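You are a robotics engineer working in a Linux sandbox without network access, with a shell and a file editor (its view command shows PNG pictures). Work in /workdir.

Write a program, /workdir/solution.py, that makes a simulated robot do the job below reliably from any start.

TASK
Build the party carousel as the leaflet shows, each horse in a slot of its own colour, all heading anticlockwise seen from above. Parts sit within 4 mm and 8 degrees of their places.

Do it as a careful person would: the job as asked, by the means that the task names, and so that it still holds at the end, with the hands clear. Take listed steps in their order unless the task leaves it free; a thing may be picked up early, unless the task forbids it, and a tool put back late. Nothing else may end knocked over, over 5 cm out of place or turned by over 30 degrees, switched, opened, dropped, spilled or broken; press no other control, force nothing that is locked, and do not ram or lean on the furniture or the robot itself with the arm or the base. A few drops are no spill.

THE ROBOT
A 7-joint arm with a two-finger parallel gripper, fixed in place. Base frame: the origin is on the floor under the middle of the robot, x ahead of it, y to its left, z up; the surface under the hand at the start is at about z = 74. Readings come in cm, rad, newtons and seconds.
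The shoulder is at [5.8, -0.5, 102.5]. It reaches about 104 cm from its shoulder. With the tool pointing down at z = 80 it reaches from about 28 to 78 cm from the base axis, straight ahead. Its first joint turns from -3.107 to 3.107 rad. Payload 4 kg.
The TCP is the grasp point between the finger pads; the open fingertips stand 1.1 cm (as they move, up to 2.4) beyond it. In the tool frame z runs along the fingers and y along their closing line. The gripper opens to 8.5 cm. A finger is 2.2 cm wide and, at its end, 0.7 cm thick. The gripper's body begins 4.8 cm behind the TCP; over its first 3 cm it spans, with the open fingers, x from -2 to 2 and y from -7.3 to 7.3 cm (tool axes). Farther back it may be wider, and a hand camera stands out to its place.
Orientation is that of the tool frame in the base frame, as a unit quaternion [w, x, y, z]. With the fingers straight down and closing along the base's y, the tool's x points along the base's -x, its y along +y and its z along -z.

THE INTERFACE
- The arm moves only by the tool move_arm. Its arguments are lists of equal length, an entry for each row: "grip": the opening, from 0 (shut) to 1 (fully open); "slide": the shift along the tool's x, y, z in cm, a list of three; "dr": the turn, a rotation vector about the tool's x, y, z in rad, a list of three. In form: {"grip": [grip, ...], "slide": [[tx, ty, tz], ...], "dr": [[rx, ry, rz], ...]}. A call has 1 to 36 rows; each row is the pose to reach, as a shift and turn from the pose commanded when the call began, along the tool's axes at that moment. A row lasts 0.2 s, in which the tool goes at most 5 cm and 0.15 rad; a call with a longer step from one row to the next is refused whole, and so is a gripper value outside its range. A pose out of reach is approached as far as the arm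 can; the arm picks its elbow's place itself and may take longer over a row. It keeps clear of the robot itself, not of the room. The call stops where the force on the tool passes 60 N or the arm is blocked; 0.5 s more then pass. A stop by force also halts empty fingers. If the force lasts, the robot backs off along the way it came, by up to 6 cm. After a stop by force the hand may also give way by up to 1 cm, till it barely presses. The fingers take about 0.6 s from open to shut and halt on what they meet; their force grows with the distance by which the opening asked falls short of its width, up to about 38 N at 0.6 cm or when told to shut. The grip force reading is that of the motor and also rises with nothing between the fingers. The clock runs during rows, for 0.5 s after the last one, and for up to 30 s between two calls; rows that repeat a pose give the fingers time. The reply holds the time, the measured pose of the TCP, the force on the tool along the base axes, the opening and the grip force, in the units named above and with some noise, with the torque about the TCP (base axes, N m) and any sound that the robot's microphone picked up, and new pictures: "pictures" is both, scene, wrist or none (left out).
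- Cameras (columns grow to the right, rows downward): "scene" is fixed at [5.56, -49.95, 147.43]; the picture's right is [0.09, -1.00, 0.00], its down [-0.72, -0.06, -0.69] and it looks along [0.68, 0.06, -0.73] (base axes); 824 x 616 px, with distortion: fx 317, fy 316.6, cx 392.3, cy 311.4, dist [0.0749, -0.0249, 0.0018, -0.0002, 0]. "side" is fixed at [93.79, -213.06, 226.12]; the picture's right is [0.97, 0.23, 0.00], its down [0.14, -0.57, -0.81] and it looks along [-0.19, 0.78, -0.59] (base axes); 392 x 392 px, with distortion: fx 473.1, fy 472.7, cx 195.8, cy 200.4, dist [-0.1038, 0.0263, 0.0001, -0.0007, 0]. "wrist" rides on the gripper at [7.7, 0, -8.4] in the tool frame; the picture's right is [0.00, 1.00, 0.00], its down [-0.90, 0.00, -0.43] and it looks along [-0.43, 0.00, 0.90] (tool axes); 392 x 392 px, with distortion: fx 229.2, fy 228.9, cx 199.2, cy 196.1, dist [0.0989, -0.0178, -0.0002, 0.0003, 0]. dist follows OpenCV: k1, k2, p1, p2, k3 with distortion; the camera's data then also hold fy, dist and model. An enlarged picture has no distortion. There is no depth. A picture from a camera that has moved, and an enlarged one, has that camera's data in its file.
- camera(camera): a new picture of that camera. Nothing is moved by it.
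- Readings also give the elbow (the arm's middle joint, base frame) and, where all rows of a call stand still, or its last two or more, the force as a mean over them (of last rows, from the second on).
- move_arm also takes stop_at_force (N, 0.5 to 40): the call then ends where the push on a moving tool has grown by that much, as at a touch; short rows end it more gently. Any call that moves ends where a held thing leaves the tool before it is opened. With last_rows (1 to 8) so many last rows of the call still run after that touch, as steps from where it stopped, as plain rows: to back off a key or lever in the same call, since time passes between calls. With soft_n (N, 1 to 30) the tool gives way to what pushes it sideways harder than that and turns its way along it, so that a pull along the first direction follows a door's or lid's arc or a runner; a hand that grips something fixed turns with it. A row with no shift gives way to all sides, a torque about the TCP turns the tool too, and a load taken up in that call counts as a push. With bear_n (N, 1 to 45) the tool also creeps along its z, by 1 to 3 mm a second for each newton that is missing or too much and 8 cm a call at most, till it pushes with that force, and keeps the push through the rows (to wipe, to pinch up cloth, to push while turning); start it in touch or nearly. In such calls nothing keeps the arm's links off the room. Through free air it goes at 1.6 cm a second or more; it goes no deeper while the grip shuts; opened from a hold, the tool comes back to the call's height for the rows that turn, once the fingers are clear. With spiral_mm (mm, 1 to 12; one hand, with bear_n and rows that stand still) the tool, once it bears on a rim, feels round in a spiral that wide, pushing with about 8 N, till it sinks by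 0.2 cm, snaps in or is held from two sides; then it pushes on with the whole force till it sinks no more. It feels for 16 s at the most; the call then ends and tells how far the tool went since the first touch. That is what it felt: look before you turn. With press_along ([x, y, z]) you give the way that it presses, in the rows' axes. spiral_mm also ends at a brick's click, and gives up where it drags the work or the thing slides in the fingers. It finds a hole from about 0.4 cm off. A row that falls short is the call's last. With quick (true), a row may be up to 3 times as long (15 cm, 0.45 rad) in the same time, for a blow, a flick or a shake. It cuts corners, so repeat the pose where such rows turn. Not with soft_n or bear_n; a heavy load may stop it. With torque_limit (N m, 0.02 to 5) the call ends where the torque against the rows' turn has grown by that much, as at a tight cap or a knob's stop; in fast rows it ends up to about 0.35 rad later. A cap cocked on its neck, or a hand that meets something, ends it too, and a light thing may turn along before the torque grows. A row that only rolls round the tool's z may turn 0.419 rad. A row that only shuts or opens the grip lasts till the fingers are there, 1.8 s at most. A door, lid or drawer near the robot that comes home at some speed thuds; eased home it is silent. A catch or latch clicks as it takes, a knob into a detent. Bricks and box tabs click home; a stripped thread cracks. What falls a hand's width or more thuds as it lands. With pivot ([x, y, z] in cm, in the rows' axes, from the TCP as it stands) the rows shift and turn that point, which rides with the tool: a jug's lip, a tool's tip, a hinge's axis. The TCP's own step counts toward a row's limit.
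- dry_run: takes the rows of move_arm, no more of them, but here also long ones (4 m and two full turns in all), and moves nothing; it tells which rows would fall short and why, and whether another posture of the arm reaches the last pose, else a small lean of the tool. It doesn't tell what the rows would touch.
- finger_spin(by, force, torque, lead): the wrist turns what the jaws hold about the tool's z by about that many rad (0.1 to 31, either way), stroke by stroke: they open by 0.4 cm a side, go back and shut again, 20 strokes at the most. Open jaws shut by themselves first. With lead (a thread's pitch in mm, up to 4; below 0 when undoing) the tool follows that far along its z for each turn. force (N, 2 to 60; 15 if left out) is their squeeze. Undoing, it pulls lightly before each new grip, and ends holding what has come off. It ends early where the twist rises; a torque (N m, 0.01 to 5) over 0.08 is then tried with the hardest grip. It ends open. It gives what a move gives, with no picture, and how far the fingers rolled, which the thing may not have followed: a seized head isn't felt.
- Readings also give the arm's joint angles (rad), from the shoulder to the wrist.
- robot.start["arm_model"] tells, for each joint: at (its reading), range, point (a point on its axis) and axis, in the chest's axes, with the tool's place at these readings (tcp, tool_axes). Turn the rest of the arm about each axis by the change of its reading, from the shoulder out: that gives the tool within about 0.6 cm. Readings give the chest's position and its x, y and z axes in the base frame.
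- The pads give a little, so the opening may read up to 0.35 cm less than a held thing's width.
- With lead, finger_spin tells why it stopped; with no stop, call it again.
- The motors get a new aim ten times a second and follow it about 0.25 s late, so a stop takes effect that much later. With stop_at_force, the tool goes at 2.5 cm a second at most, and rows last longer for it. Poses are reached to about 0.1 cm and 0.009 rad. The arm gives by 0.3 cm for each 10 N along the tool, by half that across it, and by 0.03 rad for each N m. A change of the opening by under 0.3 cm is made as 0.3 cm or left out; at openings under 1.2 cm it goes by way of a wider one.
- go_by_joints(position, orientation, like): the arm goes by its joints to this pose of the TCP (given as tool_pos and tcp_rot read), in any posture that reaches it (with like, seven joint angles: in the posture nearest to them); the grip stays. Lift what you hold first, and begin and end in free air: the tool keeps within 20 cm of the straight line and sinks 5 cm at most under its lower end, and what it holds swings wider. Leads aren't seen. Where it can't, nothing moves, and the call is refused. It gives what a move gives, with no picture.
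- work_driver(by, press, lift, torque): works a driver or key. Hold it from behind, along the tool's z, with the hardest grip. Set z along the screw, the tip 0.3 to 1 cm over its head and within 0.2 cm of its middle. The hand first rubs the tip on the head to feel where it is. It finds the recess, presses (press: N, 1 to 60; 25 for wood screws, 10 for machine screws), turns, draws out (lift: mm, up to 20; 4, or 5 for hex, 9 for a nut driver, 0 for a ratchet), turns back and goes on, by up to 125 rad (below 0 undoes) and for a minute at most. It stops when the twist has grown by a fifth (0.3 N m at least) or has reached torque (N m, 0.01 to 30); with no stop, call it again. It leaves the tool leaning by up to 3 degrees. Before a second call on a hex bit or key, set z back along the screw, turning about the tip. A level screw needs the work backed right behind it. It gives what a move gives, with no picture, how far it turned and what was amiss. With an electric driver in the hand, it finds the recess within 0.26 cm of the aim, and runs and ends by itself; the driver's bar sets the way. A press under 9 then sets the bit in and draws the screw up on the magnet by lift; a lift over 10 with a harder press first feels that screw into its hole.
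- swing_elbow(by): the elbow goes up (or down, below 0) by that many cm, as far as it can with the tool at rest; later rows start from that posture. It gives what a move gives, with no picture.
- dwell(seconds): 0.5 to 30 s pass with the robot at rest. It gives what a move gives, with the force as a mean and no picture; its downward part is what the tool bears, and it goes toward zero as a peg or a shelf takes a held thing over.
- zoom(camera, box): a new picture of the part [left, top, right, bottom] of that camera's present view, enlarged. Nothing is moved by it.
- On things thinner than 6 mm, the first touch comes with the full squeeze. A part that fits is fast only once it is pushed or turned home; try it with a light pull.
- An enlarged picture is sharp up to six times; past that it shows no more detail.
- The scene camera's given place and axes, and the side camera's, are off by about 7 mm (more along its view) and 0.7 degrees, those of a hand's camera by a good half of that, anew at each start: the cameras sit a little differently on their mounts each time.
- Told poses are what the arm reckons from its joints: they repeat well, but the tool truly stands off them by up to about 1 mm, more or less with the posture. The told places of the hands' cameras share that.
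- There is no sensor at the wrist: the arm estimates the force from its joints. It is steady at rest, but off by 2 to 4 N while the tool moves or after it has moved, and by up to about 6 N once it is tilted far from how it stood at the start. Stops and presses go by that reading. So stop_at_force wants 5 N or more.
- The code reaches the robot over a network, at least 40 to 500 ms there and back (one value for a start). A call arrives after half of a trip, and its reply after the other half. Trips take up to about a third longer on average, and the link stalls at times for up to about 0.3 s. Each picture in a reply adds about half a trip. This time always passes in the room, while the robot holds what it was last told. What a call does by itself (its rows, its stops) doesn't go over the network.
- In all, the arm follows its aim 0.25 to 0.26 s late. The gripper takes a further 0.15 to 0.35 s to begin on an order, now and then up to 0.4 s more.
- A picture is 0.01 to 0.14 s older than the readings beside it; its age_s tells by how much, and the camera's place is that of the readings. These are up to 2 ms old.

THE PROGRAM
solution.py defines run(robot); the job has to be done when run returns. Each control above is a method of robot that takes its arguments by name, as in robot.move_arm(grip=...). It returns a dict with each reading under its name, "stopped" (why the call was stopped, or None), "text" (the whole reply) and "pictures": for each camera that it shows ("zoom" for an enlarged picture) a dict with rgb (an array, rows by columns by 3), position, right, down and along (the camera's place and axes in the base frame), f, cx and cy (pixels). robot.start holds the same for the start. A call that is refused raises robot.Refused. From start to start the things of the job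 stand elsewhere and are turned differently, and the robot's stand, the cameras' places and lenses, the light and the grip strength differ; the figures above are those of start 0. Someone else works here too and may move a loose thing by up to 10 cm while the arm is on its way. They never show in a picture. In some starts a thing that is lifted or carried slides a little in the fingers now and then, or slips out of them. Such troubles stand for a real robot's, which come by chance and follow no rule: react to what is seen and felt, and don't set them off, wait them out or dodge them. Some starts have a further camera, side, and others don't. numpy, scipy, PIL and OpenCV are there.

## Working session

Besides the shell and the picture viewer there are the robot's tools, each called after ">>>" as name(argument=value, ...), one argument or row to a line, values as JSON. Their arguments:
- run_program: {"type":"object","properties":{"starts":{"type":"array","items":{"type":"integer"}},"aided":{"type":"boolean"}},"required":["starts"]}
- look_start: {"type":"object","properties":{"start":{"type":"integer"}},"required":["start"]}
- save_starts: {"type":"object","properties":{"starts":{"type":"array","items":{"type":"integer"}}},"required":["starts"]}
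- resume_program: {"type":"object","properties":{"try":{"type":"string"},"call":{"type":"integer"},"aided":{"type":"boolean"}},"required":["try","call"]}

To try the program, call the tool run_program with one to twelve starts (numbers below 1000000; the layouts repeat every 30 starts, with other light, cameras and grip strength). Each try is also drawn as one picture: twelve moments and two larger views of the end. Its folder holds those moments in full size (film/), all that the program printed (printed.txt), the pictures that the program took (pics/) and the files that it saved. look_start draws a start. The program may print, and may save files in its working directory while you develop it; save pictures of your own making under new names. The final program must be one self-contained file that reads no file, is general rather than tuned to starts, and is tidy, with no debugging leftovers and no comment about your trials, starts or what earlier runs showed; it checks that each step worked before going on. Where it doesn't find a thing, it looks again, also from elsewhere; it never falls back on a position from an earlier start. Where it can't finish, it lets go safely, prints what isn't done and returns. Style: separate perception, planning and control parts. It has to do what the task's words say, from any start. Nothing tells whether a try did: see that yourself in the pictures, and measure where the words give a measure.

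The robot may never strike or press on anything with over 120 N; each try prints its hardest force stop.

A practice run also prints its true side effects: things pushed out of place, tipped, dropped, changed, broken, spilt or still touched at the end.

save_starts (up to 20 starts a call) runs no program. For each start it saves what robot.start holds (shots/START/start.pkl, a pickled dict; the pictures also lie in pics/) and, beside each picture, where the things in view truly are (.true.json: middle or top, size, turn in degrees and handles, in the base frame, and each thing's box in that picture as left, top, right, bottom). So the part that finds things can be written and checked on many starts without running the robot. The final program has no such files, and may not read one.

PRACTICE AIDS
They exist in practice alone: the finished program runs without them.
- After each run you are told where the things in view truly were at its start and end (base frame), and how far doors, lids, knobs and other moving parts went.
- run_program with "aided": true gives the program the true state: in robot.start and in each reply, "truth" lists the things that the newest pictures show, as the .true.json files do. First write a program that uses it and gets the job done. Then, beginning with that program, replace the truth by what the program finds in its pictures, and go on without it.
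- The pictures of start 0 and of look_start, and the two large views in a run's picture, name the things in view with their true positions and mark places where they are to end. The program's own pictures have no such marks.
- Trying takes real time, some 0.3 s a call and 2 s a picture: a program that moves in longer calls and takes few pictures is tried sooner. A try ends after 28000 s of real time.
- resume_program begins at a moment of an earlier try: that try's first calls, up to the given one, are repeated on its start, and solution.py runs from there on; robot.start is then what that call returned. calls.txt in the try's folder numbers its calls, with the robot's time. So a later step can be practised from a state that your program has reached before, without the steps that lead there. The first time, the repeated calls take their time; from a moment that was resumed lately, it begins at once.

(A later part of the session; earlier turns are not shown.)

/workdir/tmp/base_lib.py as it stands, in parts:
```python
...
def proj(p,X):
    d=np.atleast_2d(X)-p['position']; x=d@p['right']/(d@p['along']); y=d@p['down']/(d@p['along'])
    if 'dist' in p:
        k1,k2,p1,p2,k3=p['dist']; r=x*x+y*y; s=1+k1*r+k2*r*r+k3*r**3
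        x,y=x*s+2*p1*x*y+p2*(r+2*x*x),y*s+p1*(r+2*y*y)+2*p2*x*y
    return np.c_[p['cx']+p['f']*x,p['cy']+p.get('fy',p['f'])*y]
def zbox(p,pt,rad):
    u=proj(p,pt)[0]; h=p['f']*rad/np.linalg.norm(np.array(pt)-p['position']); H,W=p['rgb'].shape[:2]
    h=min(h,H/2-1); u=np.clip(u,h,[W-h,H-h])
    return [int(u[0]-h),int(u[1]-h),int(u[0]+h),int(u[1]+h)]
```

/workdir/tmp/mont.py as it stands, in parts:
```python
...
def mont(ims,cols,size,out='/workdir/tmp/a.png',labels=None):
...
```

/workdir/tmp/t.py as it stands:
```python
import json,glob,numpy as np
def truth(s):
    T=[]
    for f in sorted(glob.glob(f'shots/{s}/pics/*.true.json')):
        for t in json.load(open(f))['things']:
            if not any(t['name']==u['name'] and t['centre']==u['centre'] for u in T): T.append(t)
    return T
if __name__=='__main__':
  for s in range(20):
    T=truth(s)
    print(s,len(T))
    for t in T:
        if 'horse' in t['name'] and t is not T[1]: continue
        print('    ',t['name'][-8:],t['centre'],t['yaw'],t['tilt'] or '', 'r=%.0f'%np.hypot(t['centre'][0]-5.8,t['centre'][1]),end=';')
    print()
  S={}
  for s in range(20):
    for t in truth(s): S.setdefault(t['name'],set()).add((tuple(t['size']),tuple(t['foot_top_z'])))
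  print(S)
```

View /workdir/tmp/b.png

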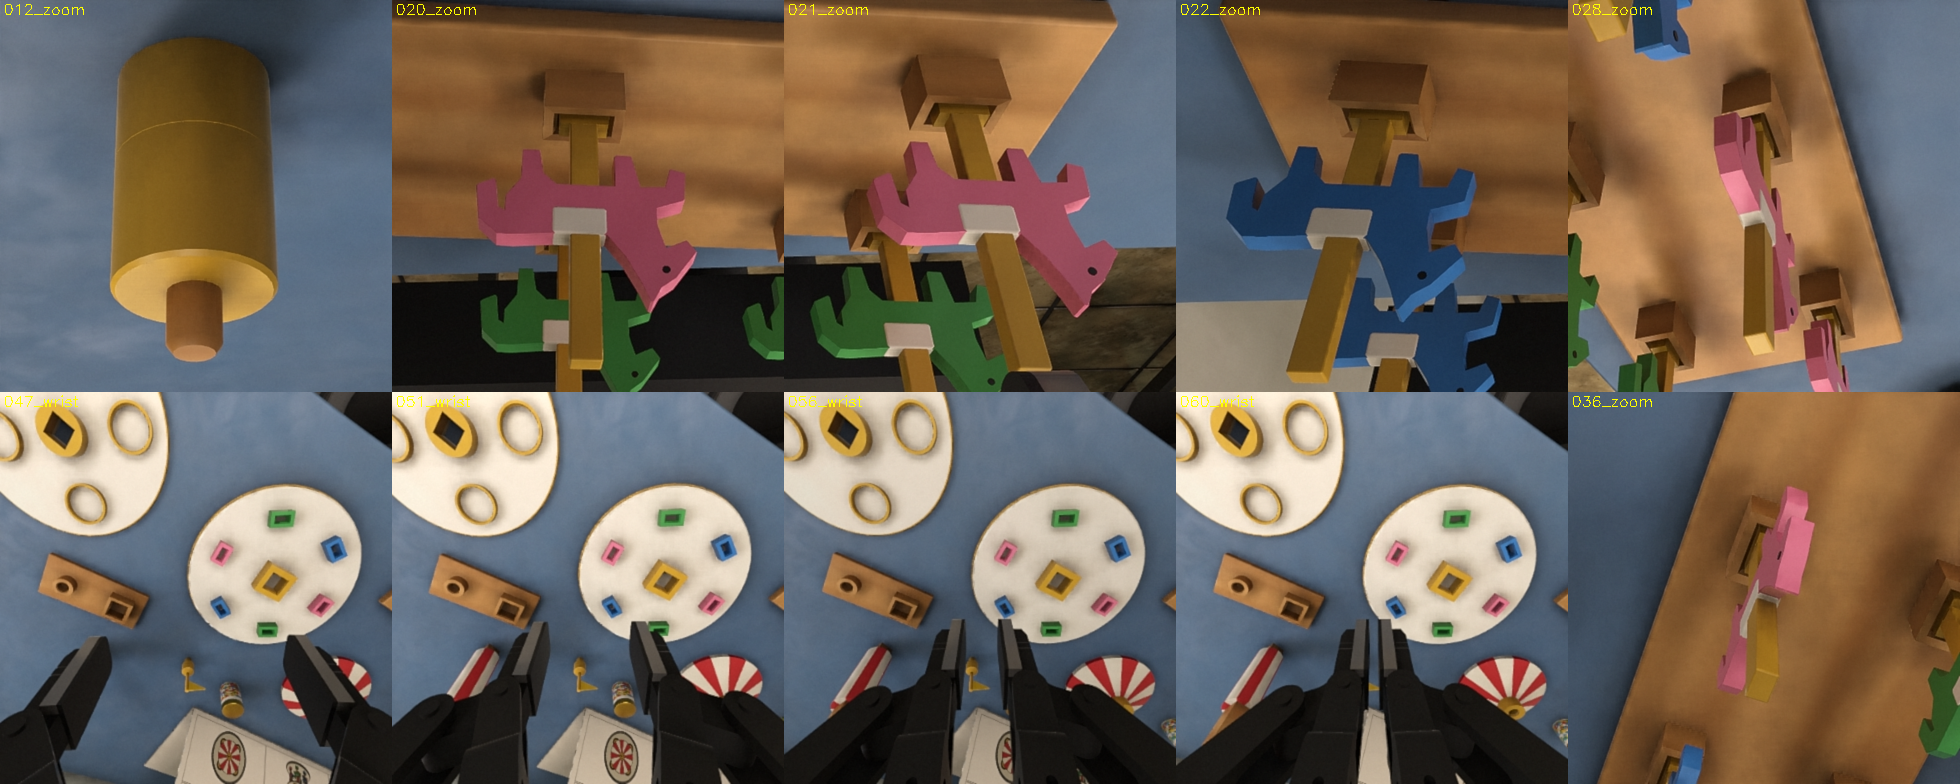

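View /workdir/tmp/a.png

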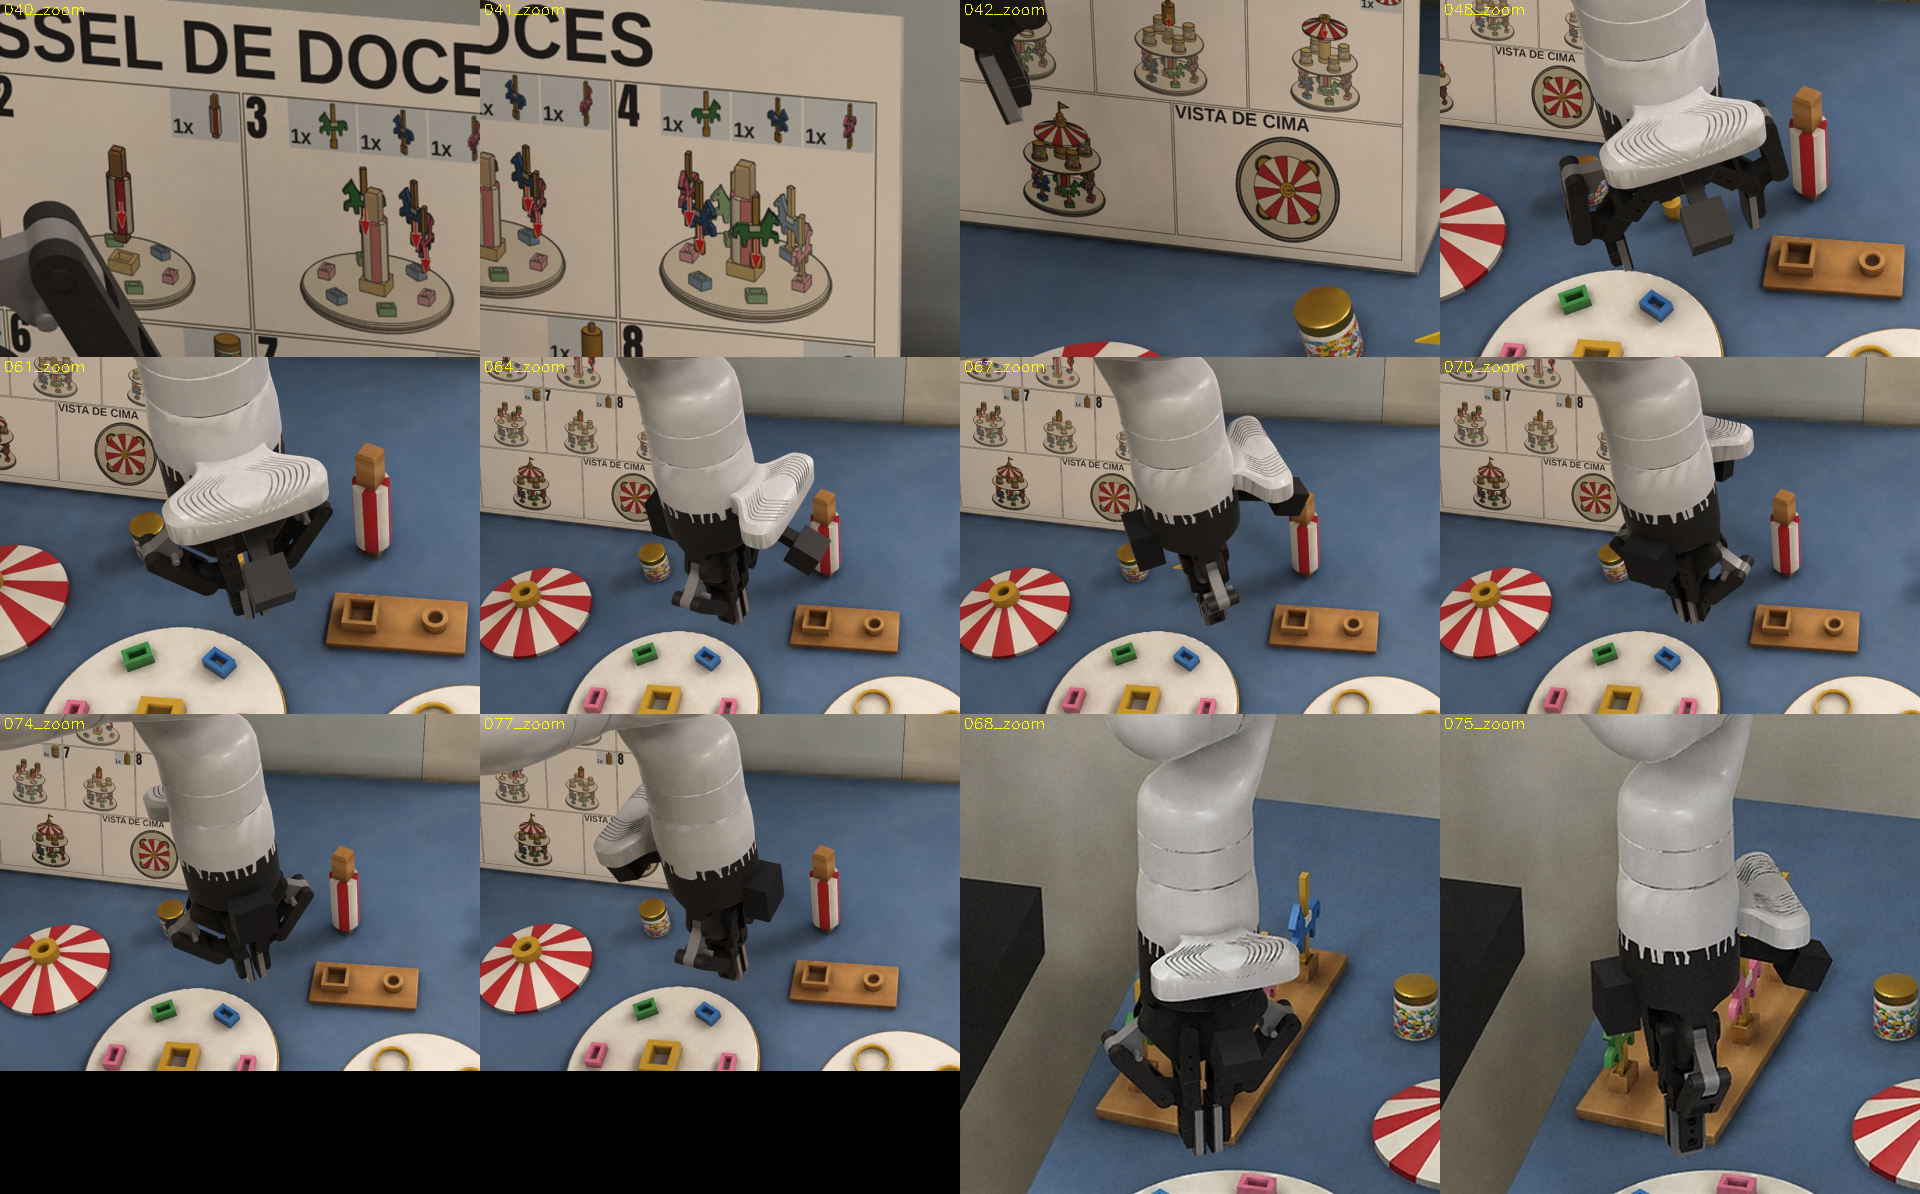

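```bash
cd /workdir; cat > tmp/t3.py <<'E'
from t import *; from base_lib import *; from mont import mont
ims=[];lab=[]
for s in [2,5,10,15,20,22,25,27]:
    d=pickle.load(open(f'shots/{s}/start.pkl','rb'))
    p=d['pictures']['side']; im=p['rgb'][...,::-1].copy()
    u=proj(p,d['pictures']['scene']['position'])[0]; cv2.circle(im,tuple(map(int,u)),12,(0,0,255),1)
    ims.append(im); lab.append(s)
for s,n in [(16,'flag'),(17,'column'),(17,'flag'),(18,'flag')]:
    d=pickle.load(open(f'shots/{s}/start.pkl','rb'))
    t=[t for t in truth(s) if n in t['name']][0]
    p=d['pictures']['wrist' if s==17 else 'scene']; b=zbox(p,t['centre'],12)
    ims.append(p['rgb'][b[1]:b[3],b[0]:b[2],::-1]); lab.append((s,n))
mont(ims,4,392,labels=lab)
for s in range(30):
    d=pickle.load(open(f'shots/{s}/start.pkl','rb')); p=d['pictures']['scene']
    T=truth(s); out=[t['name'].split()[-1] for t in T if not ((proj(p,t['centre'])[0]>15)&(proj(p,t['centre'])[0]<[809,601])).all()]
    b=np.array(T[0]['centre'])
    print(s,out,proj(p,[b,b+[0,0,30]]).round().astype(int).tolist(),round(np.linalg.norm(b-p['position'])),end=' | ')
E
python3 tmp/t3.py
```

```text
0 [] [[306, 391], [274, 307]] 85 | 1 [] [[258, 346], [222, 228]] 91 | 2 [] [[216, 364], [175, 223]] 96 | 3 [] [[312, 353], [279, 213]] 73 | 4 [] [[309, 316], [264, 194]] 72 | 5 [] [[472, 278], [514, 153]] 77 | 6 [] [[435, 230], [454, 64]] 84 | 7 [] [[235, 287], [167, 193]] 97 | 8 [] [[508, 370], [543, 256]] 93 | 9 [] [[532, 352], [594, 261]] 87 | 10 [] [[254, 298], [167, 215]] 82 | 11 [] [[352, 289], [329, 194]] 80 | 12 [] [[316, 289], [287, 191]] 94 | 13 [] [[320, 262], [278, 149]] 81 | 14 ['post'] [[260, 236], [179, 62]] 77 | 15 [] [[416, 243], [429, 101]] 75 | 16 [] [[293, 336], [256, 237]] 91 | 17 [] [[382, 302], [377, 175]] 76 | 18 []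 [[398, 283], [401, 185]] 83 | 19 [] [[337, 327], [304, 182]] 66 | 20 [] [[428, 216], [447, 35]] 79 | 21 [] [[315, 272], [273, 173]] 82 | 22 [] [[465, 236], [512, 141]] 79 | 23 [] [[457, 323], [476, 219]] 98 | 24 [] [[353, 261], [329, 124]] 73 | 25 [] [[315, 298], [278, 191]] 84 | 26 [] [[479, 330], [524, 192]] 70 | 27 ['post', 'flag'] [[185, 386], [42, 273]] 73 | 28 [] [[330, 337], [316, 243]] 107 | 29 [] [[351, 308], [335, 183]] 78 | 
```

View /workdir/tmp/a.png

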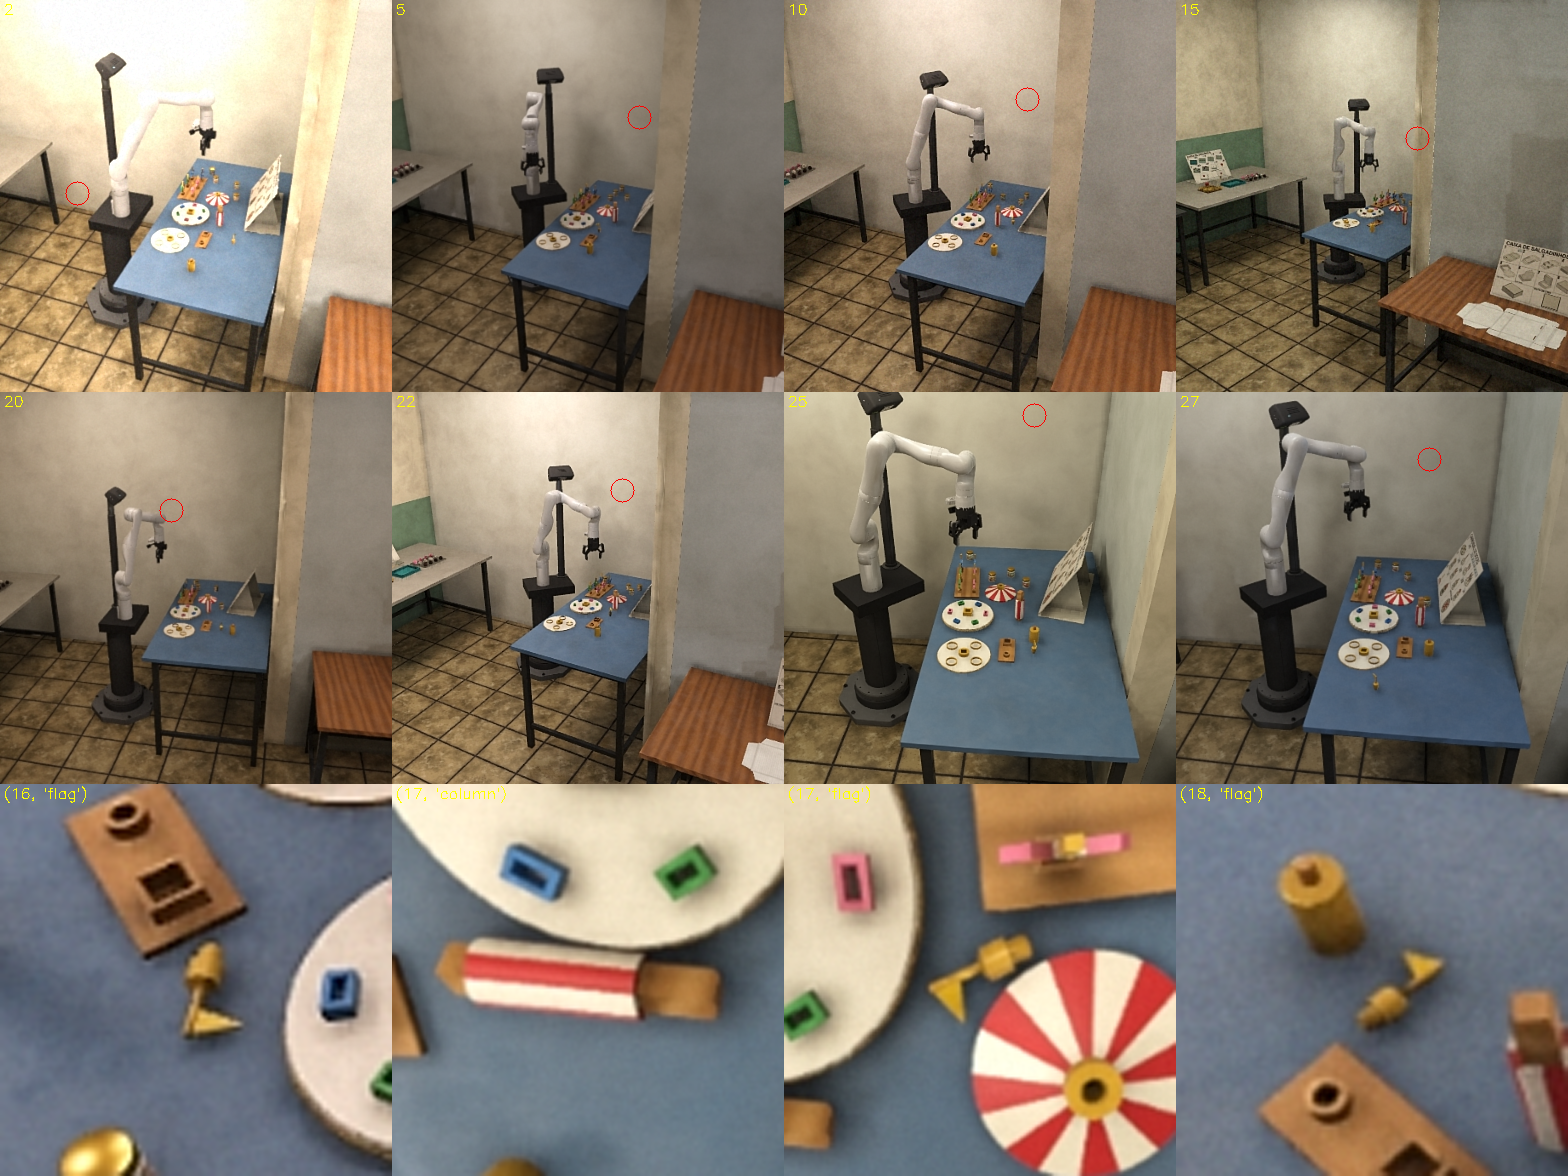

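```bash
cd /workdir; cat > tmp/col.py <<'E'
from t import *; from base_lib import *
rows=[]
for s in list(range(31))+[46,47,48,77]:
  d=pickle.load(open(f'shots/{s}/start.pkl','rb')); T=truth(s)
  for cam in ['scene','wrist']:
    p=d['pictures'][cam]; im=p['rgb'].astype(float)
    b=np.array(T[0]['centre'])
    def samp(X):
        u=proj(p,X).round().astype(int); ok=(u>=0).all(1)&(u[:,0]<im.shape[1])&(u[:,1]<im.shape[0])&((X-p['position'])@p['along']>5)
        return im[u[ok,1],u[ok,0]]
    a=np.linspace(0,6.28,60); c=samp(b+np.c_[5*np.cos(a),5*np.sin(a),0*a]); c=c[c.min(1)>90]
    g=np.mgrid[-25:25:1.,-25:25:1.].reshape(2,-1).T; t=samp(np.c_[g+b[:2],np.full(len(g),74)]); t=t[(t[:,2]>t[:,0]*1.15)&(t[:,2]>40)]
    if len(c)<10: continue
    c=np.median(c,0); t=np.median(t,0); w=c/t*np.array([75,100,135])
    print(s,cam[0],c.astype(int),t.astype(int),np.round(w/w[1],2)[[0,2]],end=' |\n' if len(rows)%3==2 else ' | '); rows.append(1)
E
python3 tmp/col.py
```

```text
0 s [207 193 175] [ 74  90 110] [0.98 1.  ] | 1 s [207 193 174] [ 77  93 114] [0.97 0.99] | 1 w [203 194 179] [ 87  97 111] [0.88 1.09] |
2 s [231 210 179] [ 93 108 123] [0.96 1.01] | 2 w [220 201 174] [ 95 107 118] [0.92 1.06] | 3 s [205 183 154] [74 86 99] [0.98 0.99] |
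4 s [248 234 217] [119 137 161] [0.91 1.07] | 4 w [209 195 177] [ 84 101 122] [0.97 1.01] | 5 s [196 177 160] [ 89 101 119] [0.94 1.04] |
5 w [203 185 163] [ 81  96 114] [0.98 1.  ] | 6 s [202 186 171] [ 96 117 148] [0.99 0.98] | 6 w [172 157 143] [ 83  99 122] [0.98 0.99] |
7 s [255 254 244] [124 137 154] [0.83 1.15] | 7 w [234 214 192] [ 88 100 116] [0.93 1.04] | 8 s [212 201 184] [ 90 104 123] [0.91 1.04] |
8 w [222 205 187] [ 90 104 123] [0.94 1.04] | 9 s [224 222 196] [ 85 112 133] [1. 1.] | 9 w [252 234 204] [100 117 129] [0.94 1.07] |
10 s [254 241 215] [114 128 142] [0.89 1.09] | 10 w [255 255 239] [135 145 161] [0.81 1.14] | 11 s [228 201 180] [ 93 101 118] [0.92 1.03] |
11 w [221 216 209] [ 97 113 139] [0.89 1.06] | 12 s [232 216 193] [ 95 106 121] [0.9  1.06] | 12 w [204 188 161] [ 76  88 101] [0.94 1.01] |
13 s [215 207 183] [ 81  97 111] [0.94 1.04] | 13 w [240 228 198] [ 85 102 116] [0.95 1.03] | 14 s [255 255 224] [ 86 117 134] [1.02 1.04] |
14 w [255 255 252] [127 148 171] [0.87 1.15] | 15 s [234 234 217] [100 122 142] [0.92 1.08] | 15 w [195 175 144] [71 81 90] [0.96 1.  ] |
16 s [223 200 181] [ 98 107 124] [0.91 1.05] | 16 w [235 219 200] [ 91 108 131] [0.96 1.02] | 17 s [225 206 169] [ 93 109 120] [0.96 1.01] |
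17 w [239 224 194] [ 99 116 128] [0.94 1.06] | 18 s [227 205 181] [106 115 128] [0.9  1.07] | 18 w [195 180 157] [ 78  91 106] [0.95 1.01] |
19 s [243 233 216] [ 87 108 133] [0.97 1.02] | 19 w [234 218 200] [ 86 102 122] [0.95 1.03] | 20 s [235 219 191] [ 98 111 124] [0.91 1.06] |
20 w [241 234 216] [ 97 115 132] [0.91 1.09] | 21 s [225 214 190] [100 114 126] [0.9  1.08] | 21 w [255 253 233] [122 137 153] [0.85 1.11] |
22 s [254 237 214] [108 121 137] [0.9  1.08] | 22 w [226 211 187] [ 93 107 120] [0.92 1.07] | 23 s [205 193 169] [ 73  91 108] [0.99 0.99] |
23 w [255 255 238] [138 153 164] [0.83 1.18] | 24 s [220 210 184] [ 87 102 115] [0.92 1.05] | 24 w [198 184 157] [71 83 95] [0.94 1.01] |
25 s [255 254 231] [120 133 143] [0.83 1.14] | 25 w [255 255 247] [120 141 154] [0.88 1.2 ] | 26 s [192 177 146] [71 83 90] [0.95 1.03] |
26 w [196 183 152] [66 80 90] [0.97 1.  ] | 27 s [206 185 163] [ 84  93 106] [0.92 1.04] | 27 w [255 240 215] [117 125 139] [0.85 1.09] |
28 s [215 202 190] [ 79  99 123] [1.   1.02] | 28 w [255 255 255] [127 154 188] [0.91 1.1 ] | 29 s [205 184 153] [72 84 93] [0.97 1.01] |
29 w [212 214 189] [ 73  95 112] [0.97 1.01] | 30 s [155 146 133] [62 77 97] [0.99 0.98] | 30 w [170 156 139] [ 68  82 100] [0.99 0.99] |
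46 s [211 203 178] [ 85 102 118] [0.94 1.02] | 46 w [206 187 162] [ 75  87 100] [0.96 1.02] | 47 s [234 214 183] [ 87 104 118] [0.98 1.02] |
48 s [249 225 191] [101 113 119] [0.93 1.09] | 48 w [254 239 208] [ 96 113 128] [0.94 1.04] | 77 s [215 198 174] [69 83 98] [0.98 1.  ] |
77 w [202 183 153] [67 79 89] [0.98 1.01] | 
```

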